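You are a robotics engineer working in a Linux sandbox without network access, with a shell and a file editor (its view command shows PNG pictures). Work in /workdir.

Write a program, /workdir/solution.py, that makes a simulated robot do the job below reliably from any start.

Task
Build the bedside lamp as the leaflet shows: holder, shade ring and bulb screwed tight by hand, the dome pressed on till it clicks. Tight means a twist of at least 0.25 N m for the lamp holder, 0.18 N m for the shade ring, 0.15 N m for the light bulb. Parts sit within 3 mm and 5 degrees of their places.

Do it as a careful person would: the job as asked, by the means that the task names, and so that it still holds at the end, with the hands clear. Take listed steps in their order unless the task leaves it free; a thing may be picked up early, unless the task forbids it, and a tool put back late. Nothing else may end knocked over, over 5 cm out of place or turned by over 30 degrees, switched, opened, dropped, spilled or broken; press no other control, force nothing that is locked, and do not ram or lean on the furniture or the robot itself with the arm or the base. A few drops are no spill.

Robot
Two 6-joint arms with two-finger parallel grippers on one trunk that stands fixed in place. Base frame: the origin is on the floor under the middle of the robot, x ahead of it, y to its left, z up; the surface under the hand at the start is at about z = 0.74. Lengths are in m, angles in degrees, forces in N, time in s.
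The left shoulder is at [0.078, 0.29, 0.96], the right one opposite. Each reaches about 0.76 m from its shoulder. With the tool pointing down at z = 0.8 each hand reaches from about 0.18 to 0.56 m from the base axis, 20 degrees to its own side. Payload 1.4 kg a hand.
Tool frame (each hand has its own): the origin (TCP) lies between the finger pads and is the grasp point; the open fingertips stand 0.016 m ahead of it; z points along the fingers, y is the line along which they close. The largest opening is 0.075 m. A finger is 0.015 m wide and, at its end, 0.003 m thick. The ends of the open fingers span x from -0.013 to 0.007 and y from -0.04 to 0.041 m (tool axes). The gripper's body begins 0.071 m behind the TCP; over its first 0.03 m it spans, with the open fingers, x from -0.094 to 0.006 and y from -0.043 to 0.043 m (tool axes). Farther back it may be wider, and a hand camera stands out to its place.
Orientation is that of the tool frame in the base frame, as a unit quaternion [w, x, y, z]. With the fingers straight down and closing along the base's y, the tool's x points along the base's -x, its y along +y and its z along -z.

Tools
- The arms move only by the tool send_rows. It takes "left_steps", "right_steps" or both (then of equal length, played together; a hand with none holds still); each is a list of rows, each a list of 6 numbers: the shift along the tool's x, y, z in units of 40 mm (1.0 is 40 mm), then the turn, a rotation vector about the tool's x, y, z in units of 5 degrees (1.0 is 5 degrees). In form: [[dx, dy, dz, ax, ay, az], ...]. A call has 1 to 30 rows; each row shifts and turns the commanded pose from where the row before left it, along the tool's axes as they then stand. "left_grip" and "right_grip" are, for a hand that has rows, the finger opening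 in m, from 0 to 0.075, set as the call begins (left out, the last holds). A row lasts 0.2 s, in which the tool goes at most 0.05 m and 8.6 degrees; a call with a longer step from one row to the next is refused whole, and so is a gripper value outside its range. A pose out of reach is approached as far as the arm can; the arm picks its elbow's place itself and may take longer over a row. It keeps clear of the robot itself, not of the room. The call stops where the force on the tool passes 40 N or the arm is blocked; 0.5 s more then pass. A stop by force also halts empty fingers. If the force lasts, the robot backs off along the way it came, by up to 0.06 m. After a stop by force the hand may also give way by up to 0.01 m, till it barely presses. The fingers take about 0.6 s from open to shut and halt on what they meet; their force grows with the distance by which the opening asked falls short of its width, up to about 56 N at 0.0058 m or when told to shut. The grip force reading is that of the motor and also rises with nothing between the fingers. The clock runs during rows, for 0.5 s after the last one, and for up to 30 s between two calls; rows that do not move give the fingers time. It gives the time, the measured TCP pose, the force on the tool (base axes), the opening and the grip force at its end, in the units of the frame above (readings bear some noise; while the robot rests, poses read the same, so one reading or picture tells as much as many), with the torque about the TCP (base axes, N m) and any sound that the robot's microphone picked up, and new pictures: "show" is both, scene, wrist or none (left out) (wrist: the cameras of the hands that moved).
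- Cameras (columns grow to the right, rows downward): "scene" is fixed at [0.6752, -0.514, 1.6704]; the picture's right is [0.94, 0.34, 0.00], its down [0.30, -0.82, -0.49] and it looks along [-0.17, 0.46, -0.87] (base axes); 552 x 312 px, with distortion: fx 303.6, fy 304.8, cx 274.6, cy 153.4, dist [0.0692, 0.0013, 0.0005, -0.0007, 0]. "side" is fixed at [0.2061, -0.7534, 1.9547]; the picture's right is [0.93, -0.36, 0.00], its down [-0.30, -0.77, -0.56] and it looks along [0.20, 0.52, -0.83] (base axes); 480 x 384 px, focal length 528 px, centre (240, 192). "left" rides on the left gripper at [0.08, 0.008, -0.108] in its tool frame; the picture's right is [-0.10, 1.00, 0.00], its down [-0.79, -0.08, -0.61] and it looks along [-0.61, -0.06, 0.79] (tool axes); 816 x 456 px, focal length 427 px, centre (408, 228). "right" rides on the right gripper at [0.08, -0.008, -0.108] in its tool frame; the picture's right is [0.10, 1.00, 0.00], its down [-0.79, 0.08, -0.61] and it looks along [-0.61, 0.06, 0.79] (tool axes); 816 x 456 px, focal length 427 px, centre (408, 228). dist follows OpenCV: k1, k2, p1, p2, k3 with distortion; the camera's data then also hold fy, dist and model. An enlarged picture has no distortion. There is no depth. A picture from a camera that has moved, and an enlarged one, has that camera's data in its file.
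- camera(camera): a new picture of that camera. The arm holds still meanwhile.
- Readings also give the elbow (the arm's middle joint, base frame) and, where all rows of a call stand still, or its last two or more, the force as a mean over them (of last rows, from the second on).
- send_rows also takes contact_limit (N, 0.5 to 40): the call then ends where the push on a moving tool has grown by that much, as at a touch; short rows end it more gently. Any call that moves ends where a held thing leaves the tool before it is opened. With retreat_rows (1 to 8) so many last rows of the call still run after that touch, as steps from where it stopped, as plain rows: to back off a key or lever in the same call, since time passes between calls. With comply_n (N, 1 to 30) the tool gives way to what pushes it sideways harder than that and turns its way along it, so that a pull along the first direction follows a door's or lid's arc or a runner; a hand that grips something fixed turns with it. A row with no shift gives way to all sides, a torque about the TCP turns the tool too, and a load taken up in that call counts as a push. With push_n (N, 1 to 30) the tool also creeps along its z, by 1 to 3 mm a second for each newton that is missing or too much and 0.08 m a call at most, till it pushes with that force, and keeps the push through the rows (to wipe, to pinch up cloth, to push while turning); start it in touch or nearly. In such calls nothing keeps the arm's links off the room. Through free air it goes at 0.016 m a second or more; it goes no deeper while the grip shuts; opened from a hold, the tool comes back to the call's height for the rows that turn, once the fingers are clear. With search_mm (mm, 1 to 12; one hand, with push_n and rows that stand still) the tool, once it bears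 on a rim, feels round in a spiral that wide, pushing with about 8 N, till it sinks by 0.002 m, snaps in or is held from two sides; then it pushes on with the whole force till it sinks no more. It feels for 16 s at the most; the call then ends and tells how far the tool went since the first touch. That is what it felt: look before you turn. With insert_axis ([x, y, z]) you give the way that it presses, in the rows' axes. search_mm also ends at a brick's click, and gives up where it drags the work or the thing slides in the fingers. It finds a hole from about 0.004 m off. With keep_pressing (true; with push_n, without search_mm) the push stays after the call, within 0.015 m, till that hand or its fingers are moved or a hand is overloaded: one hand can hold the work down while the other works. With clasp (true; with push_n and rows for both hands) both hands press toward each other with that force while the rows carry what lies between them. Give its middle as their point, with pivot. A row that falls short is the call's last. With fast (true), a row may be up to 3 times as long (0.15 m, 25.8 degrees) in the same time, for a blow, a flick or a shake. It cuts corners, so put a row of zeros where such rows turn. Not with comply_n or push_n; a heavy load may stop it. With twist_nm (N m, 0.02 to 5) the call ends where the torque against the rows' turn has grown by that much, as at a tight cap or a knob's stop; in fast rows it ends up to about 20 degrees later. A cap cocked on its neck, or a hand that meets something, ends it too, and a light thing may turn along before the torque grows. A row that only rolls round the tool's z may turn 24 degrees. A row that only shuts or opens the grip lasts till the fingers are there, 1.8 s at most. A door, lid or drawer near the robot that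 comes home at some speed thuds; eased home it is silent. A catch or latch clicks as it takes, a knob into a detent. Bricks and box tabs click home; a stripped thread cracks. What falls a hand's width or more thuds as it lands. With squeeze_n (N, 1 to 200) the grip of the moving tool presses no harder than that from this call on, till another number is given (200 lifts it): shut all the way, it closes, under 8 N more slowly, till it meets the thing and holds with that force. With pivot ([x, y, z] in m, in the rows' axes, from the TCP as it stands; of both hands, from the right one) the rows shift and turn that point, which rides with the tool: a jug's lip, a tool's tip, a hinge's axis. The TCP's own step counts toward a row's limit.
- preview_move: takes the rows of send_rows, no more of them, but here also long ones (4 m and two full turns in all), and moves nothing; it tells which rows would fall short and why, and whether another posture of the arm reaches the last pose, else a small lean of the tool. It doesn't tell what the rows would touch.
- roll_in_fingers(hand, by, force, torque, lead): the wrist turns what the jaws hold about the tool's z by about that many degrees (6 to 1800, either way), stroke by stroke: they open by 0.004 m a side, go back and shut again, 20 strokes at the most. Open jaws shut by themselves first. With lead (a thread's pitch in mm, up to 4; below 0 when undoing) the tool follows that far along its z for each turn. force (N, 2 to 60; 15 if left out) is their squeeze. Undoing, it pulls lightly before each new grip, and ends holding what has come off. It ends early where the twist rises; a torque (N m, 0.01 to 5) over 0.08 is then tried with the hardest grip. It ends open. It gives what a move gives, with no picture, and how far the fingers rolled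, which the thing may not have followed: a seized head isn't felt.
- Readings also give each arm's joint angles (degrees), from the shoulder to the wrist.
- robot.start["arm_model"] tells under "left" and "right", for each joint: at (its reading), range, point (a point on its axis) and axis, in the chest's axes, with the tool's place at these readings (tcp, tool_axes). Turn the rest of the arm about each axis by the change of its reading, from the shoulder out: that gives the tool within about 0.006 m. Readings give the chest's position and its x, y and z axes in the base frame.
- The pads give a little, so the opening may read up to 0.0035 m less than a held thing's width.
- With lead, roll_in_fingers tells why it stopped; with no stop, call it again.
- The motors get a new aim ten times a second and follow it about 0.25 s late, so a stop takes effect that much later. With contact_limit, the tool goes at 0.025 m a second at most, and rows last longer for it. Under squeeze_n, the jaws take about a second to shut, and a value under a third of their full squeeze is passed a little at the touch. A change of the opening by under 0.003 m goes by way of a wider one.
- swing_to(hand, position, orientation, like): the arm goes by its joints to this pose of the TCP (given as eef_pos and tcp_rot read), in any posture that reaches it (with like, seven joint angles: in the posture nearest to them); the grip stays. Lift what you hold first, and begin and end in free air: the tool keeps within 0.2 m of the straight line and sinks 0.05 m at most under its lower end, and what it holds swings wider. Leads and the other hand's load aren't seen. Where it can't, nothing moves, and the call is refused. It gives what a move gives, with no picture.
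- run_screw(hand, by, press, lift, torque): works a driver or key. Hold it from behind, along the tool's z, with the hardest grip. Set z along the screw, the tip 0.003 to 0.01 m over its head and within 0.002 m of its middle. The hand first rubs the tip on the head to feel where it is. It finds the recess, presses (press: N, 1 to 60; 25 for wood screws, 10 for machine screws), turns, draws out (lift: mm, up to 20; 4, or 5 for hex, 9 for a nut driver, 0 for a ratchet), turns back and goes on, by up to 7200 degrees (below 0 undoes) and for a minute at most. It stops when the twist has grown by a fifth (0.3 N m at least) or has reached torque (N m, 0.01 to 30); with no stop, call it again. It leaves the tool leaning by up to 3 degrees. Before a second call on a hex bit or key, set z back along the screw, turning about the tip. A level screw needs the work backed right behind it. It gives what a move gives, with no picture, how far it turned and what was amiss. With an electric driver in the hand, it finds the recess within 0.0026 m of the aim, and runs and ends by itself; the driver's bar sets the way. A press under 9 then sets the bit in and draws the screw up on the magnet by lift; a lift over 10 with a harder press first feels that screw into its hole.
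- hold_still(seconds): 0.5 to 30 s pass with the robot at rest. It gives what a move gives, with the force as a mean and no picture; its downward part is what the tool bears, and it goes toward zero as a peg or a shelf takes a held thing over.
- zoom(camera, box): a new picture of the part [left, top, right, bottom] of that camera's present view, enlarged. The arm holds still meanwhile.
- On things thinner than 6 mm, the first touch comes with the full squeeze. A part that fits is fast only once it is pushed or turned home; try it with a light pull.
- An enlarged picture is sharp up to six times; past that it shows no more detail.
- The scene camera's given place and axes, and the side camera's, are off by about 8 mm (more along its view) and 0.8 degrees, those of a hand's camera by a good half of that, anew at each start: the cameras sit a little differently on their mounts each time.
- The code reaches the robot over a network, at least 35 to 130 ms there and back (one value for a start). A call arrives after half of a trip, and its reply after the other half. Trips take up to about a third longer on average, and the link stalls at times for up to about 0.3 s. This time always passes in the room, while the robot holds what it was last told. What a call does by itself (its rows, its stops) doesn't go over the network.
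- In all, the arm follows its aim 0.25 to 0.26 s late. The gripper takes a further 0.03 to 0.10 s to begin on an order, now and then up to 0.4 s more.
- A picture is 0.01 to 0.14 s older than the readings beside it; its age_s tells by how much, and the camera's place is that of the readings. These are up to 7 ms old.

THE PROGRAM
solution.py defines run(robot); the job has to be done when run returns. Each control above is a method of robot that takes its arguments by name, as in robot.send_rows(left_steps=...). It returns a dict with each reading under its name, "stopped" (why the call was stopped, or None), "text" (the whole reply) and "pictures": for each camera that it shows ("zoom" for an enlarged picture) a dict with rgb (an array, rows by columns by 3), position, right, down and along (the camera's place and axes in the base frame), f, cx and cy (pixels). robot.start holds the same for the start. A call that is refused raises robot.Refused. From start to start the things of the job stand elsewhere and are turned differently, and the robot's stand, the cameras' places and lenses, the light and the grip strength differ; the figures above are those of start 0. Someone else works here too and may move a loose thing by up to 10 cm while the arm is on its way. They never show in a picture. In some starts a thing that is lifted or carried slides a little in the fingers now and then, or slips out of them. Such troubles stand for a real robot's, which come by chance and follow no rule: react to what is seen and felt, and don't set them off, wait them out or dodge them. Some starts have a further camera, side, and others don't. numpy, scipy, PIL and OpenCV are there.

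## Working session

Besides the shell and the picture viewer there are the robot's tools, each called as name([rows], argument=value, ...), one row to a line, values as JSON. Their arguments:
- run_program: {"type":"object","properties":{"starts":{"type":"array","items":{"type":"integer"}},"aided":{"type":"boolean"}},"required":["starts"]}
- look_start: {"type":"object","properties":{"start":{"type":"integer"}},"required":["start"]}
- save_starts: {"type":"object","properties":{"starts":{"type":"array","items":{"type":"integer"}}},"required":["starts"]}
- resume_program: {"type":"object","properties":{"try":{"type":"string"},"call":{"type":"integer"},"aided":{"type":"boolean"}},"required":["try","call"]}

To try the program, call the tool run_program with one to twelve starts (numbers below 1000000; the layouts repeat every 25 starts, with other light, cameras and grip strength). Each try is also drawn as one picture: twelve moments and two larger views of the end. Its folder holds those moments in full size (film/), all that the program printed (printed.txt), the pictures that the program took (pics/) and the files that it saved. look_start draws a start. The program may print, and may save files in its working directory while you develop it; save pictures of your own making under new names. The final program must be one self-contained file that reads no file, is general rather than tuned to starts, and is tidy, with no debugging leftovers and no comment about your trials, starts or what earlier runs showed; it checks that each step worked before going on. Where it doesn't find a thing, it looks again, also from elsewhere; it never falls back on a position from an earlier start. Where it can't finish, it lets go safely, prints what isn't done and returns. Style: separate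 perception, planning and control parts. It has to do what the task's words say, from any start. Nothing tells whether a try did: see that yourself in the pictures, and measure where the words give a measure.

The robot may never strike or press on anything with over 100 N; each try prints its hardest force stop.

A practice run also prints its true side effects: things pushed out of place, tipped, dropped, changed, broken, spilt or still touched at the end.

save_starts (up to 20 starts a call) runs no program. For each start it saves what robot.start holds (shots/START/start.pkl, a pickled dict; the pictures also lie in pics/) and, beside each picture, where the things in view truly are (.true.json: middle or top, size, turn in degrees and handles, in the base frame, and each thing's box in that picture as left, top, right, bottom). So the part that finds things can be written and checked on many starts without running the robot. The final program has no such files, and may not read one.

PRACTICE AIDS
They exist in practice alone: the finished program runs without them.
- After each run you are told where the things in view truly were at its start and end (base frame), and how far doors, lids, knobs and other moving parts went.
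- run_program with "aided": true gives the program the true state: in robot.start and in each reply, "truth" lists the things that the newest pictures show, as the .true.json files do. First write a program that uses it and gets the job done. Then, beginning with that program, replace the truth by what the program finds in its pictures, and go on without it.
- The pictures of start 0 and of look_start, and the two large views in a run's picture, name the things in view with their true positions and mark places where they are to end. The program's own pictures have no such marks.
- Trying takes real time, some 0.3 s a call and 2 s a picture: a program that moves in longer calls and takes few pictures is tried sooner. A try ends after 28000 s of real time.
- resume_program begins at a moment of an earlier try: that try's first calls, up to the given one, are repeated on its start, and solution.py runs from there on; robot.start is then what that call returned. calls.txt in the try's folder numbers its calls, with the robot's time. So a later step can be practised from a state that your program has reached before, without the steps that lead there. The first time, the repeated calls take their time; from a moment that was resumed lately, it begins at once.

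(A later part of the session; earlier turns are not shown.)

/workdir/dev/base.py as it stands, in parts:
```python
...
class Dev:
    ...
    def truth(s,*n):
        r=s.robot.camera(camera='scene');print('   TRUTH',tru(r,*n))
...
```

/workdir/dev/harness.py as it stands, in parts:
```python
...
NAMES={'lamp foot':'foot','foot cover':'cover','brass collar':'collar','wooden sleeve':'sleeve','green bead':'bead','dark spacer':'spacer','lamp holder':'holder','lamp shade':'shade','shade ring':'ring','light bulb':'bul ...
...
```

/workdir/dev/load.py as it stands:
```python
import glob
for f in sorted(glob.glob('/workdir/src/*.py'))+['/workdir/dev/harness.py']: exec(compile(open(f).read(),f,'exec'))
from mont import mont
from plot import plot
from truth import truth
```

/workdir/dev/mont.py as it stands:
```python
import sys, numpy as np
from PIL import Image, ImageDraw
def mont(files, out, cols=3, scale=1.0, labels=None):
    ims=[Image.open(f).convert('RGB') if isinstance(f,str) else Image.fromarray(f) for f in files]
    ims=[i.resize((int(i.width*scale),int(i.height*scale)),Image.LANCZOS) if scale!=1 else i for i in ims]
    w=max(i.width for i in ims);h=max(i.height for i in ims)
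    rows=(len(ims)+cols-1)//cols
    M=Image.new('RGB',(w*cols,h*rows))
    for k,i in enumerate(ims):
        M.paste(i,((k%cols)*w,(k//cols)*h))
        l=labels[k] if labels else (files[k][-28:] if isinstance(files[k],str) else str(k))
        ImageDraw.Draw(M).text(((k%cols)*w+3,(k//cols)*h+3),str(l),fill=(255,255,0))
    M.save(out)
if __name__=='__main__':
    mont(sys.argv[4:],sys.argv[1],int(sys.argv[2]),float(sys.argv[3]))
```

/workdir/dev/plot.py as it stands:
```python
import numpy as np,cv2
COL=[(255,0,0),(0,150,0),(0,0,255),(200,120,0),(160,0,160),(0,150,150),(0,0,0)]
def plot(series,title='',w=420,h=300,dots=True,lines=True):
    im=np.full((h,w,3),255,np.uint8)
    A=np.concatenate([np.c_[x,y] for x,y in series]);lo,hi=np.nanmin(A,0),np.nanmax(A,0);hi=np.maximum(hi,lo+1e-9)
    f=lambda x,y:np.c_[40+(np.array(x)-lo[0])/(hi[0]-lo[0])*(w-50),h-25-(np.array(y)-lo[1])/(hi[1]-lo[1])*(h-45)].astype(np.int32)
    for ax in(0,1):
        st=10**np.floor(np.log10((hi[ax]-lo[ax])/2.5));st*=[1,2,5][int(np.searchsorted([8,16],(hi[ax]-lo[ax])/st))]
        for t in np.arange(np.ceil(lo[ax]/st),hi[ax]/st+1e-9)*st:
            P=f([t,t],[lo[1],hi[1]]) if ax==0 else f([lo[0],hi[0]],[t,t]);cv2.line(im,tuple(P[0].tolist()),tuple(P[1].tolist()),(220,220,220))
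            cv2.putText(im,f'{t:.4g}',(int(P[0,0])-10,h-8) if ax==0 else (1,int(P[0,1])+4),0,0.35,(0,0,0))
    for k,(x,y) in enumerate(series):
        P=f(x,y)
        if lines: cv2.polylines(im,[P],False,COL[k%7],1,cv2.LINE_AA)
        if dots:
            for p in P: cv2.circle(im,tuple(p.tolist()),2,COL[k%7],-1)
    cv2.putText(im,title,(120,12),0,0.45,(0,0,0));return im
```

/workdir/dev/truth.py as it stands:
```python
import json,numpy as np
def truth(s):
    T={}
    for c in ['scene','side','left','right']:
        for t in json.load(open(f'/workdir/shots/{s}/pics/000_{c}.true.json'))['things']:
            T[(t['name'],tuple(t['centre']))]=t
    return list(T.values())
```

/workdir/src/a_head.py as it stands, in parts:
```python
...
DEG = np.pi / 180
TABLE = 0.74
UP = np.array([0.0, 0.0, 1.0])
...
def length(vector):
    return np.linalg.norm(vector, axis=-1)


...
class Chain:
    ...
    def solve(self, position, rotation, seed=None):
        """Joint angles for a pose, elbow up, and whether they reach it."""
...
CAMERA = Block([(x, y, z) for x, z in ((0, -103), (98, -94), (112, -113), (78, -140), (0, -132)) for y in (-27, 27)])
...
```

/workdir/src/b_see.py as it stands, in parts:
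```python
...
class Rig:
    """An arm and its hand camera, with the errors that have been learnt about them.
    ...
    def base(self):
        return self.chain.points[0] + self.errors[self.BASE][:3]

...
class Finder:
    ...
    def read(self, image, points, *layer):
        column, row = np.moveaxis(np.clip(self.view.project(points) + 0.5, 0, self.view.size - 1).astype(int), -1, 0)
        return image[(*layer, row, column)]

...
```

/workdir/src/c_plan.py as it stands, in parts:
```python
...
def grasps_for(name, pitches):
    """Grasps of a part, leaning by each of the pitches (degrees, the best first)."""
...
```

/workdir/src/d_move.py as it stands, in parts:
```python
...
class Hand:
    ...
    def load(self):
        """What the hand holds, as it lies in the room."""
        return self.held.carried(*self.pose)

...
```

run_program(starts=[4,5,6,10,11,13,15,16,18,19,21,24], aided=true)

```text
start 4: the program ran to its end; ended at 90 s after 38 calls; force stops 0; side effects: none; picture: runs/039_start4/film.png
truly, at the start (base frame, m): lamp foot middle [0.674, -0.045, 0.811], turned -43.0 degrees; foot cover middle [0.427, 0.097, 0.757], turned -79.0 degrees; brass collar middle [0.502, -0.032, 0.745], turned -86.0 degrees; wooden sleeve middle [0.523, 0.219, 0.76], turned 165.0 degrees; green bead middle [0.627, 0.124, 0.752], turned -59.0 degrees; brass collar middle [0.661, 0.271, 0.745], turned 78.0 degrees; dark spacer middle [0.53, -0.208, 0.745], turned 7.0 degrees; lamp shade middle [0.68, -0.362, 0.76], turned -27.0 degrees; lamp holder middle [0.391, -0.21, 0.762], turned 100.0 degrees; shade ring middle [0.513, -0.32, 0.748], turned -85.0 degrees; light bulb middle [0.348, -0.327, 0.778], turned 66.0 degrees; opal dome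 middle [0.479, -0.462, 0.778], turned -102.0 degrees; bulb stand middle [0.395, -0.32, 0.751], turned -90.0 degrees
truly, at the end (base frame, m): lamp foot middle [0.674, -0.045, 0.811], turned -43.0 degrees; foot cover middle [0.427, 0.097, 0.757], turned -79.0 degrees; brass collar middle [0.502, -0.032, 0.745], turned -86.0 degrees; wooden sleeve middle [0.523, 0.219, 0.76], turned 165.0 degrees; green bead middle [0.627, 0.124, 0.752], turned -59.0 degrees; brass collar middle [0.661, 0.271, 0.745], turned 78.0 degrees; dark spacer middle [0.53, -0.208, 0.745], turned 7.0 degrees; lamp shade middle [0.68, -0.362, 0.76], turned -27.0 degrees; lamp holder middle [0.391, -0.21, 0.762], turned 100.0 degrees; shade ring middle [0.513, -0.32, 0.748], turned -85.0 degrees; light bulb middle [0.348, -0.327, 0.778], turned 66.0 degrees; opal dome middle [0.479, -0.462, 0.778], turned -102.0 degrees; bulb stand middle [0.395, -0.32, 0.751], turned -90.0 degrees

start 5: the program ran to its end; ended at 81 s after 37 calls; force stops 0; side effects: none; picture: runs/039_start5/film.png
truly, at the start (base frame, m): lamp foot middle [0.459, -0.064, 0.811], turned -32.0 degrees; foot cover middle [0.46, 0.13, 0.757], turned 94.0 degrees; brass collar middle [0.724, 0.156, 0.745], turned -14.0 degrees; wooden sleeve middle [0.641, 0.241, 0.76], turned 117.0 degrees; green bead middle [0.658, -0.093, 0.752], turned 37.0 degrees; brass collar middle [0.596, 0.03, 0.745], turned 162.0 degrees; dark spacer middle [0.469, 0.261, 0.745], turned -170.0 degrees; lamp shade middle [0.649, -0.265, 0.76], turned 83.0 degrees; lamp holder middle [0.377, -0.224, 0.762], turned -83.0 degrees; shade ring middle [0.452, -0.328, 0.748], turned 16.0 degrees; light bulb middle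 [0.484, -0.204, 0.783], turned -99.0 degrees; opal dome middle [0.466, -0.506, 0.778], turned 38.0 degrees; bulb stand middle [0.484, -0.204, 0.751], turned -99.0 degrees
truly, at the end (base frame, m): lamp foot middle [0.39, -0.029, 0.811], turned -33.0 degrees; foot cover middle [0.46, 0.13, 0.757], turned 94.0 degrees; brass collar middle [0.724, 0.156, 0.745], turned -14.0 degrees; wooden sleeve middle [0.641, 0.241, 0.76], turned 117.0 degrees; green bead middle [0.658, -0.093, 0.752], turned 37.0 degrees; brass collar middle [0.596, 0.03, 0.745], turned 162.0 degrees; dark spacer middle [0.469, 0.261, 0.745], turned -170.0 degrees; lamp shade middle [0.649, -0.265, 0.76], turned 83.0 degrees; lamp holder middle [0.377, -0.224, 0.762], turned -83.0 degrees; shade ring middle [0.452, -0.328, 0.748], turned 16.0 degrees; light bulb middle [0.484, -0.204, 0.783], turned -99.0 degrees; opal dome middle [0.466, -0.506, 0.778], turned 38.0 degrees; bulb stand middle [0.484, -0.204, 0.751], turned -99.0 degrees

start 6: the program ran to its end; ended at 82 s after 37 calls; force stops 0; side effects: none; picture: runs/039_start6/film.png
truly, at the start (base frame, m): lamp foot middle [0.6, 0.012, 0.811], turned 93.0 degrees; foot cover middle [0.431, 0.029, 0.757], turned -53.0 degrees; brass collar middle [0.492, 0.228, 0.745], turned 92.0 degrees; wooden sleeve middle [0.589, 0.229, 0.76], turned 71.0 degrees; green bead middle [0.336, 0.22, 0.752], turned 99.0 degrees; brass collar middle [0.3, -0.036, 0.745], turned 133.0 degrees; dark spacer middle [0.589, -0.096, 0.745], turned 168.0 degrees; lamp shade middle [0.57, -0.234, 0.76], turned -94.0 degrees; lamp holder middle [0.388, -0.124, 0.762], turned -45.0 degrees; shade ring middle [0.384, -0.225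, 0.748], turned 42.0 degrees; light bulb middle [0.296, -0.285, 0.778], turned -91.0 degrees; opal dome middle [0.476, -0.441, 0.778], turned -56.0 degrees; bulb stand middle [0.283, -0.324, 0.751], turned -115.0 degrees
truly, at the end (base frame, m): lamp foot middle [0.6, 0.012, 0.811], turned 93.0 degrees; foot cover middle [0.431, 0.029, 0.757], turned -53.0 degrees; brass collar middle [0.492, 0.228, 0.745], turned 92.0 degrees; wooden sleeve middle [0.589, 0.229, 0.76], turned 71.0 degrees; green bead middle [0.336, 0.22, 0.752], turned 99.0 degrees; brass collar middle [0.3, -0.036, 0.745], turned 133.0 degrees; dark spacer middle [0.589, -0.096, 0.745], turned 168.0 degrees; lamp shade middle [0.57, -0.234, 0.76], turned -94.0 degrees; lamp holder middle [0.388, -0.124, 0.762], turned -45.0 degrees; shade ring middle [0.384, -0.225, 0.748], turned 42.0 degrees; light bulb middle [0.296, -0.285, 0.778], turned -91.0 degrees; opal dome middle [0.476, -0.441, 0.778], turned -56.0 degrees; bulb stand middle [0.283, -0.324, 0.751], turned -115.0 degrees

start 10: the program ran to its end; ended at 84 s after 37 calls; force stops 0; side effects: none; picture: runs/039_start10/film.png
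truly, at the start (base frame, m): lamp foot middle [0.516, -0.117, 0.811], turned 1.0 degrees; foot cover middle [0.396, 0.144, 0.757], turned -40.0 degrees; brass collar middle [0.583, 0.259, 0.745], turned 142.0 degrees; wooden sleeve middle [0.522, 0.216, 0.76], turned -122.0 degrees; green bead middle [0.709, 0.12, 0.752], turned 93.0 degrees; brass collar middle [0.56, 0.084, 0.745], turned 64.0 degrees; dark spacer middle [0.662, 0.016, 0.745], turned 152.0 degrees; lamp shade middle [0.643, -0.288, 0.76], turned -78.0 degrees; lamp holder middle [0.384, -0.21, 0.762], turned -88.0 degrees; shade ring middle [0.474, -0.259, 0.748], turned -167.0 degrees; light bulb middle [0.373, -0.456, 0.778], turned 76.0 degrees; opal dome middle [0.525, -0.533, 0.778], turned -161.0 degrees; bulb stand middle [0.395, -0.32, 0.751], turned -90.0 degrees
truly, at the end (base frame, m): lamp foot middle [0.516, -0.117, 0.811], turned 1.0 degrees; foot cover middle [0.396, 0.144, 0.757], turned -40.0 degrees; brass collar middle [0.583, 0.259, 0.745], turned 142.0 degrees; wooden sleeve middle [0.522, 0.216, 0.76], turned -122.0 degrees; green bead middle [0.709, 0.12, 0.752], turned 93.0 degrees; brass collar middle [0.56, 0.084, 0.745], turned 64.0 degrees; dark spacer middle [0.662, 0.016, 0.745], turned 152.0 degrees; lamp shade middle [0.643, -0.288, 0.76], turned -78.0 degrees; lamp holder middle [0.384, -0.21, 0.762], turned -88.0 degrees; shade ring middle [0.474, -0.259, 0.748], turned -167.0 degrees; light bulb middle [0.373, -0.456, 0.778], turned 76.0 degrees; opal dome middle [0.525, -0.533, 0.778], turned -161.0 degrees; bulb stand middle [0.395, -0.32, 0.751], turned -90.0 degrees

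start 11: the program ran to its end; ended at 83 s after 37 calls; force stops 0; side effects: none; picture: runs/039_start11/film.png
truly, at the start (base frame, m): lamp foot middle [0.706, -0.009, 0.811], turned -26.0 degrees; foot cover middle [0.736, 0.223, 0.757], turned -135.0 degrees; brass collar middle [0.469, 0.301, 0.745], turned -169.0 degrees; wooden sleeve middle [0.583, 0.156, 0.76], turned -10.0 degrees; green bead middle [0.522, 0.025, 0.752], turned -106.0 degrees; brass collar middle [0.456, 0.393, 0.745], turned -176.0 degrees; dark spacer middle [0.452, 0.073, 0.745], turned -78.0 degrees; lamp shade middle [0.739, -0.242, 0.76], turned 33.0 degrees; lamp holder middle [0.51, -0.098, 0.762], turned -174.0 degrees; shade ring middle [0.548, -0.186, 0.748], turned -97.0 degrees; light bulb middle [0.421, -0.213, 0.783], turned -88.0 degrees; opal dome middle [0.509, -0.352, 0.778], turned -161.0 degrees; bulb stand middle [0.421, -0.213, 0.751], turned -88.0 degrees
truly, at the end (base frame, m): lamp foot middle [0.706, -0.009, 0.811], turned -26.0 degrees; foot cover middle [0.736, 0.223, 0.757], turned -135.0 degrees; brass collar middle [0.469, 0.301, 0.745], turned -169.0 degrees; wooden sleeve middle [0.583, 0.156, 0.76], turned -10.0 degrees; green bead middle [0.522, 0.025, 0.752], turned -106.0 degrees; brass collar middle [0.456, 0.393, 0.745], turned -176.0 degrees; dark spacer middle [0.452, 0.073, 0.745], turned -78.0 degrees; lamp shade middle [0.739, -0.242, 0.76], turned 33.0 degrees; lamp holder middle [0.51, -0.098, 0.762], turned -174.0 degrees; shade ring middle [0.548, -0.186, 0.748], turned -97.0 degrees; light bulb middle [0.421, -0.213, 0.783], turned -88.0 degrees; opal dome middle [0.509, -0.352, 0.778], turned -161.0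 degrees; bulb stand middle [0.421, -0.213, 0.751], turned -88.0 degrees

start 13: the program ran to its end; ended at 82 s after 37 calls; force stops 0; side effects: none; picture: runs/039_start13/film.png
truly, at the start (base frame, m): lamp foot middle [0.571, -0.048, 0.811], turned -96.0 degrees; foot cover middle [0.702, 0.263, 0.757], turned -32.0 degrees; brass collar middle [0.434, -0.012, 0.745], turned -7.0 degrees; wooden sleeve middle [0.501, 0.209, 0.76], turned 112.0 degrees; green bead middle [0.515, 0.083, 0.752], turned -169.0 degrees; brass collar middle [0.651, 0.115, 0.745], turned 65.0 degrees; dark spacer middle [0.528, 0.271, 0.745], turned -149.0 degrees; lamp shade middle [0.707, -0.245, 0.76], turned 20.0 degrees; lamp holder middle [0.437, -0.187, 0.762], turned -134.0 degrees; shade ring middle [0.535, -0.213, 0.748], turned -104.0 degrees; light bulb middle [0.525, -0.325, 0.778], turned 175.0 degrees; opal dome middle [0.502, -0.439, 0.778], turned 4.0 degrees; bulb stand middle [0.445, -0.27, 0.751], turned -90.0 degrees
truly, at the end (base frame, m): lamp foot middle [0.571, -0.048, 0.811], turned -96.0 degrees; foot cover middle [0.702, 0.263, 0.757], turned -32.0 degrees; brass collar middle [0.434, -0.012, 0.745], turned -7.0 degrees; wooden sleeve middle [0.501, 0.209, 0.76], turned 112.0 degrees; green bead middle [0.515, 0.083, 0.752], turned -169.0 degrees; brass collar middle [0.651, 0.115, 0.745], turned 65.0 degrees; dark spacer middle [0.528, 0.271, 0.745], turned -149.0 degrees; lamp shade middle [0.707, -0.245, 0.76], turned 20.0 degrees; lamp holder middle [0.437, -0.187, 0.762], turned -134.0 degrees; shade ring middle [0.535, -0.213, 0.748], turned -104.0 degrees; light bulb middle [0.525, -0.325, 0.778], turned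 175.0 degrees; opal dome middle [0.502, -0.439, 0.778], turned 4.0 degrees; bulb stand middle [0.445, -0.27, 0.751], turned -90.0 degrees

start 15: the program ran to its end; ended at 80 s after 37 calls; force stops 0; side effects: none; picture: runs/039_start15/film.png
truly, at the start (base frame, m): lamp foot middle [0.533, 0.191, 0.811], turned -101.0 degrees; foot cover middle [0.247, 0.027, 0.757], turned 100.0 degrees; brass collar middle [0.425, -0.043, 0.745], turned 55.0 degrees; wooden sleeve middle [0.452, 0.293, 0.76], turned 145.0 degrees; green bead middle [0.32, 0.147, 0.752], turned -106.0 degrees; brass collar middle [0.533, 0.058, 0.745], turned -20.0 degrees; dark spacer middle [0.357, 0.025, 0.745], turned -4.0 degrees; lamp shade middle [0.431, -0.172, 0.76], turned 0.0 degrees; lamp holder middle [0.279, -0.12, 0.762], turned 84.0 degrees; shade ring middle [0.381, -0.328, 0.748], turned -116.0 degrees; light bulb middle [0.268, -0.202, 0.778], turned 117.0 degrees; opal dome middle [0.385, -0.491, 0.778], turned -71.0 degrees; bulb stand middle [0.245, -0.32, 0.751], turned -90.0 degrees
truly, at the end (base frame, m): lamp foot middle [0.533, 0.191, 0.811], turned -101.0 degrees; foot cover middle [0.247, 0.027, 0.757], turned 100.0 degrees; brass collar middle [0.425, -0.043, 0.745], turned 55.0 degrees; wooden sleeve middle [0.452, 0.293, 0.76], turned 145.0 degrees; green bead middle [0.32, 0.147, 0.752], turned -106.0 degrees; brass collar middle [0.533, 0.058, 0.745], turned -20.0 degrees; dark spacer middle [0.357, 0.025, 0.745], turned -4.0 degrees; lamp shade middle [0.431, -0.172, 0.76], turned 0.0 degrees; lamp holder middle [0.279, -0.12, 0.762], turned 84.0 degrees; shade ring middle [0.381, -0.328, 0.748], turned -116.0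 degrees; light bulb middle [0.268, -0.202, 0.778], turned 117.0 degrees; opal dome middle [0.385, -0.491, 0.778], turned -71.0 degrees; bulb stand middle [0.245, -0.32, 0.751], turned -90.0 degrees

start 16: the program ran to its end; ended at 80 s after 37 calls; force stops 0; side effects: none; picture: runs/039_start16/film.png
truly, at the start (base frame, m): lamp foot middle [0.658, 0.07, 0.811], turned -113.0 degrees; foot cover middle [0.518, 0.342, 0.757], turned -95.0 degrees; brass collar middle [0.393, 0.165, 0.745], turned 12.0 degrees; wooden sleeve middle [0.365, 0.021, 0.76], turned -109.0 degrees; green bead middle [0.381, 0.236, 0.752], turned 71.0 degrees; brass collar middle [0.479, 0.013, 0.745], turned 145.0 degrees; dark spacer middle [0.614, 0.211, 0.745], turned -152.0 degrees; lamp shade middle [0.642, -0.176, 0.76], turned -123.0 degrees; lamp holder middle [0.5, -0.085, 0.762], turned -164.0 degrees; shade ring middle [0.478, -0.217, 0.748], turned -80.0 degrees; light bulb middle [0.352, -0.348, 0.778], turned 74.0 degrees; opal dome middle [0.552, -0.441, 0.778], turned 121.0 degrees; bulb stand middle [0.395, -0.22, 0.751], turned -90.0 degrees
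truly, at the end (base frame, m): lamp foot middle [0.658, 0.07, 0.811], turned -113.0 degrees; foot cover middle [0.518, 0.342, 0.757], turned -95.0 degrees; brass collar middle [0.393, 0.165, 0.745], turned 12.0 degrees; wooden sleeve middle [0.365, 0.021, 0.76], turned -109.0 degrees; green bead middle [0.381, 0.236, 0.752], turned 71.0 degrees; brass collar middle [0.479, 0.013, 0.745], turned 145.0 degrees; dark spacer middle [0.614, 0.211, 0.745], turned -152.0 degrees; lamp shade middle [0.642, -0.176, 0.76], turned -123.0 degrees; lamp holder middle [0.5, -0.085, 0.762], turned -164.0 degrees; shade ring middle [0.478, -0.217, 0.748], turned -80.0 degrees; light bulb middle [0.352, -0.348, 0.778], turned 74.0 degrees; opal dome middle [0.552, -0.441, 0.778], turned 121.0 degrees; bulb stand middle [0.395, -0.22, 0.751], turned -90.0 degrees

start 18: the program ran to its end; ended at 85 s after 37 calls; force stops 0; side effects: none; picture: runs/039_start18/film.png
truly, at the start (base frame, m): lamp foot middle [0.459, 0.172, 0.811], turned 165.0 degrees; foot cover middle [0.467, -0.055, 0.757], turned -159.0 degrees; brass collar middle [0.308, 0.157, 0.745], turned 153.0 degrees; wooden sleeve middle [0.585, 0.059, 0.76], turned -72.0 degrees; green bead middle [0.735, 0.109, 0.752], turned 76.0 degrees; brass collar middle [0.577, 0.214, 0.745], turned -57.0 degrees; dark spacer middle [0.628, 0.293, 0.745], turned 168.0 degrees; lamp shade middle [0.626, -0.358, 0.76], turned -25.0 degrees; lamp holder middle [0.384, -0.189, 0.762], turned 64.0 degrees; shade ring middle [0.534, -0.2, 0.748], turned -41.0 degrees; light bulb middle [0.382, -0.323, 0.783], turned -83.0 degrees; opal dome middle [0.435, -0.457, 0.778], turned 9.0 degrees; bulb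 stand middle [0.382, -0.323, 0.751], turned -83.0 degrees
truly, at the end (base frame, m): lamp foot middle [0.459, 0.172, 0.811], turned 165.0 degrees; foot cover middle [0.467, -0.055, 0.757], turned -159.0 degrees; brass collar middle [0.308, 0.157, 0.745], turned 153.0 degrees; wooden sleeve middle [0.585, 0.059, 0.76], turned -72.0 degrees; green bead middle [0.735, 0.109, 0.752], turned 76.0 degrees; brass collar middle [0.577, 0.214, 0.745], turned -57.0 degrees; dark spacer middle [0.628, 0.293, 0.745], turned 168.0 degrees; lamp shade middle [0.626, -0.358, 0.76], turned -25.0 degrees; lamp holder middle [0.384, -0.189, 0.762], turned 64.0 degrees; shade ring middle [0.534, -0.2, 0.748], turned -41.0 degrees; light bulb middle [0.382, -0.323, 0.783], turned -83.0 degrees; opal dome middle [0.435, -0.457, 0.778], turned 9.0 degrees; bulb stand middle [0.382, -0.323, 0.751], turned -83.0 degrees

start 19: the program ran to its end; ended at 83 s after 37 calls; force stops 0; side effects: none; picture: runs/039_start19/film.png
truly, at the start (base frame, m): lamp foot middle [0.576, -0.092, 0.811], turned -88.0 degrees; foot cover middle [0.346, 0.111, 0.757], turned -75.0 degrees; brass collar middle [0.407, -0.102, 0.745], turned 92.0 degrees; wooden sleeve middle [0.459, 0.134, 0.76], turned -161.0 degrees; green bead middle [0.538, 0.061, 0.752], turned 67.0 degrees; brass collar middle [0.623, 0.274, 0.745], turned -59.0 degrees; dark spacer middle [0.461, -0.01, 0.745], turned 4.0 degrees; lamp shade middle [0.661, -0.364, 0.76], turned 105.0 degrees; lamp holder middle [0.423, -0.194, 0.762], turned -75.0 degrees; shade ring middle [0.507, -0.256, 0.748], turned -123.0 degrees; light bulb middle [0.299, -0.372, 0.778], turned 17.0 degrees; opal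 dome middle [0.468, -0.438, 0.778], turned -92.0 degrees; bulb stand middle [0.345, -0.27, 0.751], turned -90.0 degrees
truly, at the end (base frame, m): lamp foot middle [0.576, -0.092, 0.811], turned -88.0 degrees; foot cover middle [0.346, 0.111, 0.757], turned -75.0 degrees; brass collar middle [0.407, -0.102, 0.745], turned 92.0 degrees; wooden sleeve middle [0.459, 0.134, 0.76], turned -161.0 degrees; green bead middle [0.538, 0.061, 0.752], turned 67.0 degrees; brass collar middle [0.623, 0.274, 0.745], turned -59.0 degrees; dark spacer middle [0.461, -0.01, 0.745], turned 4.0 degrees; lamp shade middle [0.661, -0.364, 0.76], turned 105.0 degrees; lamp holder middle [0.423, -0.194, 0.762], turned -75.0 degrees; shade ring middle [0.507, -0.256, 0.748], turned -123.0 degrees; light bulb middle [0.299, -0.372, 0.778], turned 17.0 degrees; opal dome middle [0.468, -0.438, 0.778], turned -92.0 degrees; bulb stand middle [0.345, -0.27, 0.751], turned -90.0 degrees

start 21: the program ran to its end; ended at 82 s after 37 calls; force stops 0; side effects: none; picture: runs/039_start21/film.png
truly, at the start (base frame, m): lamp foot middle [0.623, -0.113, 0.811], turned -179.0 degrees; foot cover middle [0.407, -0.05, 0.757], turned 166.0 degrees; brass collar middle [0.394, 0.08, 0.745], turned 49.0 degrees; wooden sleeve middle [0.509, 0.188, 0.76], turned 86.0 degrees; green bead middle [0.571, 0.014, 0.752], turned -18.0 degrees; brass collar middle [0.367, 0.138, 0.745], turned -59.0 degrees; dark spacer middle [0.555, 0.093, 0.745], turned 55.0 degrees; lamp shade middle [0.658, -0.444, 0.76], turned 171.0 degrees; lamp holder middle [0.43, -0.28, 0.762], turned -101.0 degrees; shade ring middle [0.43, -0.389, 0.748], turned -177.0 degrees; light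 bulb middle [0.328, -0.486, 0.778], turned -170.0 degrees; opal dome middle [0.455, -0.602, 0.778], turned -77.0 degrees; bulb stand middle [0.345, -0.37, 0.751], turned -90.0 degrees
truly, at the end (base frame, m): lamp foot middle [0.623, -0.113, 0.811], turned -179.0 degrees; foot cover middle [0.407, -0.05, 0.757], turned 166.0 degrees; brass collar middle [0.394, 0.08, 0.745], turned 49.0 degrees; wooden sleeve middle [0.509, 0.188, 0.76], turned 86.0 degrees; green bead middle [0.571, 0.014, 0.752], turned -18.0 degrees; brass collar middle [0.367, 0.138, 0.745], turned -59.0 degrees; dark spacer middle [0.555, 0.093, 0.745], turned 55.0 degrees; lamp shade middle [0.658, -0.444, 0.76], turned 171.0 degrees; lamp holder middle [0.43, -0.28, 0.762], turned -101.0 degrees; shade ring middle [0.43, -0.389, 0.748], turned -177.0 degrees; light bulb middle [0.328, -0.486, 0.778], turned -170.0 degrees; opal dome middle [0.455, -0.602, 0.778], turned -77.0 degrees; bulb stand middle [0.345, -0.37, 0.751], turned -90.0 degrees

start 24: the program ran to its end; ended at 87 s after 37 calls; force stops 0; side effects: none; picture: runs/039_start24/film.png
truly, at the start (base frame, m): lamp foot middle [0.422, -0.104, 0.811], turned -120.0 degrees; foot cover middle [0.674, 0.262, 0.757], turned 55.0 degrees; brass collar middle [0.617, -0.044, 0.745], turned -141.0 degrees; wooden sleeve middle [0.593, -0.12, 0.76], turned 1.0 degrees; green bead middle [0.428, 0.098, 0.752], turned 151.0 degrees; brass collar middle [0.615, 0.069, 0.745], turned 34.0 degrees; dark spacer middle [0.505, 0.182, 0.745], turned 176.0 degrees; lamp shade middle [0.677, -0.348, 0.76], turned -94.0 degrees; lamp holder middle [0.404, -0.255, 0.762], turned -14.0 degrees; shade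 ring middle [0.52, -0.269, 0.748], turned -36.0 degrees; light bulb middle [0.441, -0.465, 0.759], turned 49.0 degrees; opal dome middle [0.523, -0.521, 0.778], turned -97.0 degrees; bulb stand middle [0.397, -0.399, 0.751], turned -87.0 degrees
truly, at the end (base frame, m): lamp foot middle [0.422, -0.104, 0.811], turned -120.0 degrees; foot cover middle [0.674, 0.262, 0.757], turned 55.0 degrees; brass collar middle [0.617, -0.044, 0.745], turned -141.0 degrees; wooden sleeve middle [0.593, -0.12, 0.76], turned 1.0 degrees; green bead middle [0.428, 0.098, 0.752], turned 151.0 degrees; brass collar middle [0.615, 0.069, 0.745], turned 34.0 degrees; dark spacer middle [0.505, 0.182, 0.745], turned 176.0 degrees; lamp shade middle [0.677, -0.348, 0.76], turned -94.0 degrees; lamp holder middle [0.404, -0.255, 0.762], turned -14.0 degrees; shade ring middle [0.52, -0.269, 0.748], turned -36.0 degrees; light bulb middle [0.441, -0.465, 0.759], turned 49.0 degrees; opal dome middle [0.523, -0.521, 0.778], turned -97.0 degrees; bulb stand middle [0.397, -0.399, 0.751], turned -87.0 degrees
```

```bash
cd /workdir; ls runs/039_*/survey.pkl | wc -l; cat /tmp/mock.txt | cut -c1-330; pgrep -fa mock.py
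```

```text
12
start 3 []
    DRAG right [ 528. -125.  740.] [458. -95. 740.] 6
    DRAG right [458.3 -96.3 740. ] [428.3 -66.3 740. ] 4
    cov: L44 w28/10 col: R30 w33/10 sle: R30 w33/10 bea: L30 w33/10 col: L30 w33/10 spa: R30 w33/10 hol: R30 w33/8 r168 r180 r66 sha: R29 w39/10 rin: R30 w39/7 r156 r216 r66 bul: R30 w39/9 r132 r162 r66 dom: R40 w28/10 | R [52.1 43.6] cpu 48 rows 3590
start 4 []
    DRAG right [674. -45. 740.] [554.  45. 740.] 11
    DRAG right [554.7  43.4 740. ] [424.7  63.4 740. ] 11
    cov: R44 w28/10 col: R30 w33/10 sle: L30 w33/10 bea: L30 w33/10 col: L30 w33/10 spa: R30 w33/10 hol: R30 w28/9 r120 l180 l66 sha: R29 w24/10 rin: R30 w33/9 r96 l216 l66 bul: R40 w33/10 r108 l156 l66 dom: R40 w24/10 | R [43.6 51.5] cpu 126 rows 3623
start 5 []
    DRAG right [459. -64. 740.] [429. -64. 740.] 3
Step 5 (collar): no hand can take the collar.
    TROUBLE collar no hand can take the collar ['build:608', 'perform:59', 'perform:557', 'pick:294', 'plan_pick:63', 'plan_pick:257']
    cov: L44 w28/10 col: L30 w33/10 sle: L30 w33/10 bea: R40 w33/10 col: | R [51.9 43.8] cpu 14 rows 1094
start 6 []
    DRAG left [600.  12. 740.] [520. 142. 740.] 11
    DRAG left [519.2 140.8 740. ] [429.2  60.8 740. ] 9
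    cov: L44 w33/10 col: L30 w33/10 sle: L30 w33/10 bea: R30 w33/10 col: L30 w33/10 spa: R30 w33/10 hol: L30 w33/9 l168 l180 l66 sha: R29 w24/10 rin: R30 w39/10 r96 l216 l66 bul: L40 w39/8 l132 l156 l66 dom: R40 w28/10 | R [44.  51.7] cpu 44 rows 3687
start 7 []
    DRAG left [590.   2. 740.] [390. 182. 740.] 31
    DRAG right [390. 183. 740.] [430.  63. 740.] 9
    cov: L44 w28/10 col: L30 w33/10 sle: L30 w28/10 bea: L30 w33/10 col: L30 w33/10 spa: R30 w33/10 hol: L30 w33/9 l168 l180 l66 sha: R29 w24/10 rin: R30 w39/10 r96 l216 l66 bul: L30 w39/8 l132 l156 l66 dom: R40 w28/10 | R [43.8 51.8] cpu 46 rows 3757
start 8 []
    DRAG right [ 640. -125.  740.] [430. -35. 740.] 17
    cov: R44 w28/10 col: R30 w33/10 sle: R30 w33/10 bea: L30 w33/10 col: L40 w33/10 spa: L30 w33/10 hol: R30 w28/7 r162 r174 r66 sha: R29 w39/10 rin: R30 w39/8 r144 r174 r66 bul: R30 w33/9 r126 r150 r66 dom: R40 w28/10 | R [50.  45.5] cpu 40 rows 3398
start 9 []
    DRAG right [ 570. -153.  740.] [ 480. -173.  740.] 6
    cov: L50 w28/10 col: R30 w33/10 sle: L46 w33/10 bea: L46 w33/10 col: R30 w33/10 spa: R30 w33/10 hol: R30 w28/7 r168 r180 r66 sha: R29 w39/10 rin: R30 w39/8 r150 r216 r66 bul: R30 w33/9 r132 r162 r66 dom: R40 w28/10 | R [63.4 43.8] cpu 38 rows 3479
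start 10 []
    DRAG right [ 516. -117.  740.] [436. -57. 740.] 7
    cov: L44 w28/10 col: L30 w33/10 sle: L30 w33/10 bea: L46 w33/10 col: L30 w33/10 spa: L46 w33/10 hol: R30 w28/8 r162 r174 r66 sha: R29 w39/10 rin: R30 w39/8 r144 r180 r66 bul: R30 w33/9 r126 r156 r66 dom: R40 w28/10 | R [51.9 44.7] cpu 39 rows 3270
start 11 []
Step 1 (cover): no hand can take the cover.
    TROUBLE cover no hand can take the cover ['build:608', 'perform:59', 'perform:557', 'pick:294', 'plan_pick:63', 'plan_pick:257']
    cov: | R [71.6 70.8] cpu 2 rows 0
start 12 []
    DRAG right [ 501. -183.  740.] [ 441. -123.  740.] 7
    DRAG left [ 441.2 -124.2  740. ] [431.2 -64.2 740. ] 5
    cov: L44 w28/10 col: R30 w33/10 sle: L30 w28/10 bea: R30 w33/10 col: L30 w33/10 spa: L30 w33/10 hol: L30 w28/10 l108 r180 r66 sha: R29 w39/10 rin: R30 w39/8 r150 r180 r66 bul: R30 w39/9 r132 r156 r66 dom: R40 w28/10 | R [52.  44.1] cpu 45 rows 3638
start 13 []
    DRAG right [571. -48. 740.] [481. -88. 740.] 9
    !! stretched right ring 10.44
    cov: L44 w28/10 col: L40 w33/10 sle: L40 w33/10 bea: R30 w33/10 col: L40 w33/10 spa: L40 w33/10 hol: R30 w33/9 r150 r162 r66 sha: R29 w24/10 rin: R30 w33/8 r132 r162 r66 bul: R30 w33/9 r120 r144 r66 dom: R40 w28/10 | R [57.4 47.1] cpu 60 rows 3437
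start 14 []
    DRAG left [457. -85. 740.] [407.  15. 740.] 9
    cov: L44 w28/10 col: L30 w33/10 sle: L30 w33/10 bea: R30 w33/10 col: L30 w33/10 spa: L30 w33/10 hol: L30 w33/9 l156 l168 l66 sha: R29 w39/10 rin: R30 w33/8 r138 l180 l66 bul: R30 w33/9 r114 l156 l66 dom: R40 w24/10 | R [44.9 47. ] cpu 41 rows 3500
start 15 []
    DRAG left [533. 191. 740.] [423. 111. 740.] 9
    cov: L44 w28/10 col: L30 w33/10 sle: L30 w33/10 bea: L30 w33/10 col: R30 w33/10 spa: R30 w33/10 hol: L30 w33/8 l180 l192 l66 sha: L29 w39/10 rin: R40 w33/9 r90 l204 l66 bul: L30 w39/7 l144 l168 l66 dom: R50 w28/10 | R [40.9 54.9] cpu 39 rows 3393
start 16 []
    DRAG left [658.  70. 740.] [458. 100. 740.] 13
    DRAG left [458.3 101.2 740. ] [368.3 121.2 740. ] 9
    cov: L44 w33/10 col: L30 w33/10 sle: R30 w33/10 bea: L30 w33/10 col: R30 w33/10 spa: L30 w33/10 hol: L30 w33/7 l198 l198 l66 sha: R29 w39/10 rin: R30 w39/10 r90 l210 l66 bul: R40 w33/9 r96 l186 l66 dom: R40 w28/10 | R [35.6 52.3] cpu 53 rows 3757
start 17 []
    DRAG right [472.  25. 740.] [442.  45. 740.] 3
    cov: R44 w28/10 col: L30 w33/10 sle: L30 w33/10 bea: R46 w33/10 col: L30 w33/10 spa: L30 w33/10 hol: L30 w33/9 l156 l168 l66 sha: R29 w39/10 rin: R30 w39/10 r102 l168 l66 bul: R40 w33/10 r102 l150 l66 dom: R50 w28/10 | R [46.1 51.5] cpu 42 rows 3542
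start 18 []
    DRAG left [459. 172. 740.] [399.  92. 740.] 7
Step 4 (bead): no hand can take the bead.
    TROUBLE bead no hand can take the bead ['build:608', 'perform:59', 'perform:557', 'pick:294', 'plan_pick:63', 'plan_pick:257']
    cov: R44 w28/10 col: R30 w33/9 sle: L30 w33/10 bea: | R [39.8 51.9] cpu 12 rows 935
start 19 []
    DRAG right [576. -92. 740.] [ 496. -112.  740.] 7
    cov: R44 w28/10 col: R30 w33/10 sle: R30 w33/10 bea: R30 w33/10 col: L40 w33/10 spa: L40 w33/10 hol: R30 w33/9 r150 r162 r66 sha: R29 w45/10 rin: R30 w45/9 r138 r162 r66 bul: R30 w33/9 r114 r144 r66 dom: R40 w28/10 | R [60.1 47.5] cpu 42 rows 3425
start 20 []
    DRAG left [ 321. -145.  740.] [ 361. -115.  740.] 4
    cov: R44 w28/10 col: R30 w33/10 sle: L30 w28/9 bea: L30 w33/10 col: L30 w33/10 spa: R30 w33/10 hol: R30 w28/9 r192 r192 r66 sha: R29 w39/10 rin: R30 w33/7 r180 r204 r66 bul: R30 w33/6 r156 r192 r66 dom: R40 w28/10 | R [51.2 35.2] cpu 44 rows 3339
start 21 []
    DRAG right [ 623. -113.  740.] [ 443. -183.  740.] 13
    DRAG right [ 443.  -184.1  740. ] [ 383.  -104.1  740. ] 9
    cov: R44 w28/10 col: L30 w33/10 sle: L30 w33/10 bea: L30 w33/10 col: L30 w33/10 spa: L30 w33/10 hol: R30 w28/8 r186 r198 r66 sha: R29 w24/10 rin: R30 w33/6 r174 r210 r66 bul: R30 w33/7 r150 r186 r66 dom: R40 w28/10 | R [51.8 37.8] cpu 48 rows 3622
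start 22 []
    DRAG right [500. -80. 740.] [430. -60. 740.] 5
    cov: R44 w28/10 col: L30 w33/10 sle: L30 w33/10 bea: L30 w33/10 col: L46 w33/10 spa: R30 w33/10 hol: R30 w28/7 r168 r180 r66 sha: R29 w39/10 rin: L30 w39/10 l96 r180 r66 bul: R30 w39/9 r132 r156 r66 dom: R40 w28/10 | R [51.7 44.1] cpu 47 rows 3373
start 23 []
    DRAG left [472.  13. 740.] [432.  53. 740.] 5
    cov: L44 w28/10 col: L30 w33/10 sle: L30 w33/10 bea: L30 w33/10 col: L30 w33/10 spa: R30 w33/10 hol: L30 w33/9 l162 l180 l66 sha: R29 w39/10 rin: R30 w39/10 r96 l216 l66 bul: R40 w33/10 r102 l156 l66 dom: R40 w28/10 | R [44.6 51.4] cpu 42 rows 3497
start 24 []
    DRAG left [ 422. -104.  740.] [402. -84. 740.] 3
```

```bash
cd /workdir; pip list 2>/dev/null | grep -i spy; tail -3 /tmp/mock.txt | cut -c1-300; ps -o etime,time -p $(pgrep -f dev/mock.py); cat > dev/far.py <<'E'
exec(open('/workdir/dev/load.py').read())
start=pickle.load(open('/workdir/shots/0/start.pkl','rb'))
rig=Rig(start,'left')
print(rig.base)
for name in ('collar','bead','spacer','sleeve','cover','foot','shade','dome'):
    out=[]
    for p in (40,46,48,50,52,55,58,62,66,70,75):
        g=grasps_for(name,[p])[0];Rs=np.arange(0.6,0.8,0.002)
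        pos=rig.base*[1,1,0]+UP*TABLE+np.outer(Rs,[1,0,0])+g.position
        q,room=rig.solve(pos,np.broadcast_to(g.rotation,(len(Rs),3,3)))
        f=lambda j:Rs[(room>0)&(q[:,2]>j*DEG)].max(initial=0)*1000
        out.append('%d:%.0f/%.0f cam%.0f'%(p,f(31),f(18),(g.position[2]+(CAMERA.corners@g.rotation[2]).min())*1000))
    print(name,' '.join(out))
for s in range(25):
    o=[(t['name'][-6:],round(min(length(np.array(t['centre'][:2])-[rig.base[0],y]) for y in (0.3,-0.3))*1000)) for t in truth(s) if t['name'] in NAMES]
    print(s,[x for x in o if x[1]>635])
E
OMP_NUM_THREADS=1 python dev/far.py
```

```text
Step 10 (bulb): no hand can take the bulb.
    TROUBLE bulb no hand can take the bulb ['build:608', 'perform:59', 'perform:557', 'pick:294', 'plan_pick:63', 'plan_pick:257']
    cov: L44 w28/10 col: L30 w33/10 sle: R30 w33/10 bea: R30 w33/10 col: R40 w33/10 spa: L30 w33/10 hol: R30 w28/8 r180 r192 r66 sha: R29 w39/10 rin: R30 w33/6 r168 r204 r66 bul: | R [51.4 40.3] cpu 36 rows 2572
[0.1 0.3 0.9]
collar 40:656/662 cam25 46:680/684 cam10 48:686/692 cam5 50:692/698 cam0 52:700/704 cam-5 55:708/714 cam-13 58:718/722 cam-21 62:728/732 cam-33 66:736/742 cam-44 70:744/748 cam-55 75:750/756 cam-68
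bead 40:656/660 cam27 46:678/684 cam12 48:684/690 cam7 50:692/696 cam2 52:698/704 cam-3 55:706/712 cam-11 58:716/720 cam-19 62:726/730 cam-30 66:734/740 cam-42 70:742/746 cam-52 75:748/754 cam-65
spacer 40:656/662 cam25 46:680/684 cam10 48:686/692 cam5 50:692/698 cam0 52:700/704 cam-5 55:708/714 cam-13 58:718/722 cam-21 62:728/732 cam-33 66:736/742 cam-44 70:744/748 cam-55 75:750/756 cam-68
sleeve 40:654/660 cam40 46:676/682 cam26 48:684/690 cam21 50:690/696 cam16 52:698/702 cam11 55:706/712 cam3 58:714/720 cam-6 62:726/730 cam-17 66:734/740 cam-28 70:742/748 cam-38 75:748/754 cam-51
cover 40:656/660 cam44 46:678/684 cam29 48:686/690 cam24 50:692/698 cam19 52:698/704 cam14 55:708/714 cam6 58:718/722 cam-2 62:728/734 cam-13 66:736/742 cam-25 70:744/750 cam-35 75:752/758 cam-49
foot 40:650/656 cam70 46:674/680 cam55 48:680/686 cam50 50:688/694 cam46 52:694/700 cam41 55:704/710 cam33 58:714/718 cam25 62:724/730 cam14 66:734/738 cam3 70:742/748 cam-8 75:750/756 cam-20
shade 40:638/644 cam33 46:662/668 cam19 48:670/674 cam15 50:676/682 cam10 52:684/690 cam6 55:694/700 cam-1 58:702/708 cam-9 62:714/720 cam-20 66:724/730 cam-30 70:732/738 cam-39 75:740/746 cam-51
dome 40:650/656 cam87 46:676/680 cam72 48:682/688 cam67 50:690/696 cam62 52:698/702 cam57 55:708/714 cam49 58:718/722 cam40 62:730/734 cam29 66:740/746 cam18 70:748/754 cam7 75:758/764 cam-6
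0 []
1 []
2 []
3 []
4 [('p foot', 665)]
5 [('collar', 679)]
6 []
7 []
8 []
9 []
10 [('n bead', 673), ('spacer', 666)]
11 [('p foot', 708), (' cover', 680), (' shade', 681)]
12 []
13 [(' cover', 643), (' shade', 649)]
14 []
15 []
16 [('p foot', 641)]
17 [(' shade', 671), ('l dome', 664)]
18 [('n bead', 701)]
19 []
20 []
21 []
22 [('collar', 658)]
23 []
24 []error: list of process IDs must follow -p

Usage:
 ps [options]

 Try 'ps --help <simple|list|output|threads|misc|all>'
  or 'ps --help <s|l|o|t|m|a>'
 for additional help text.

For more details see ps(1).
```

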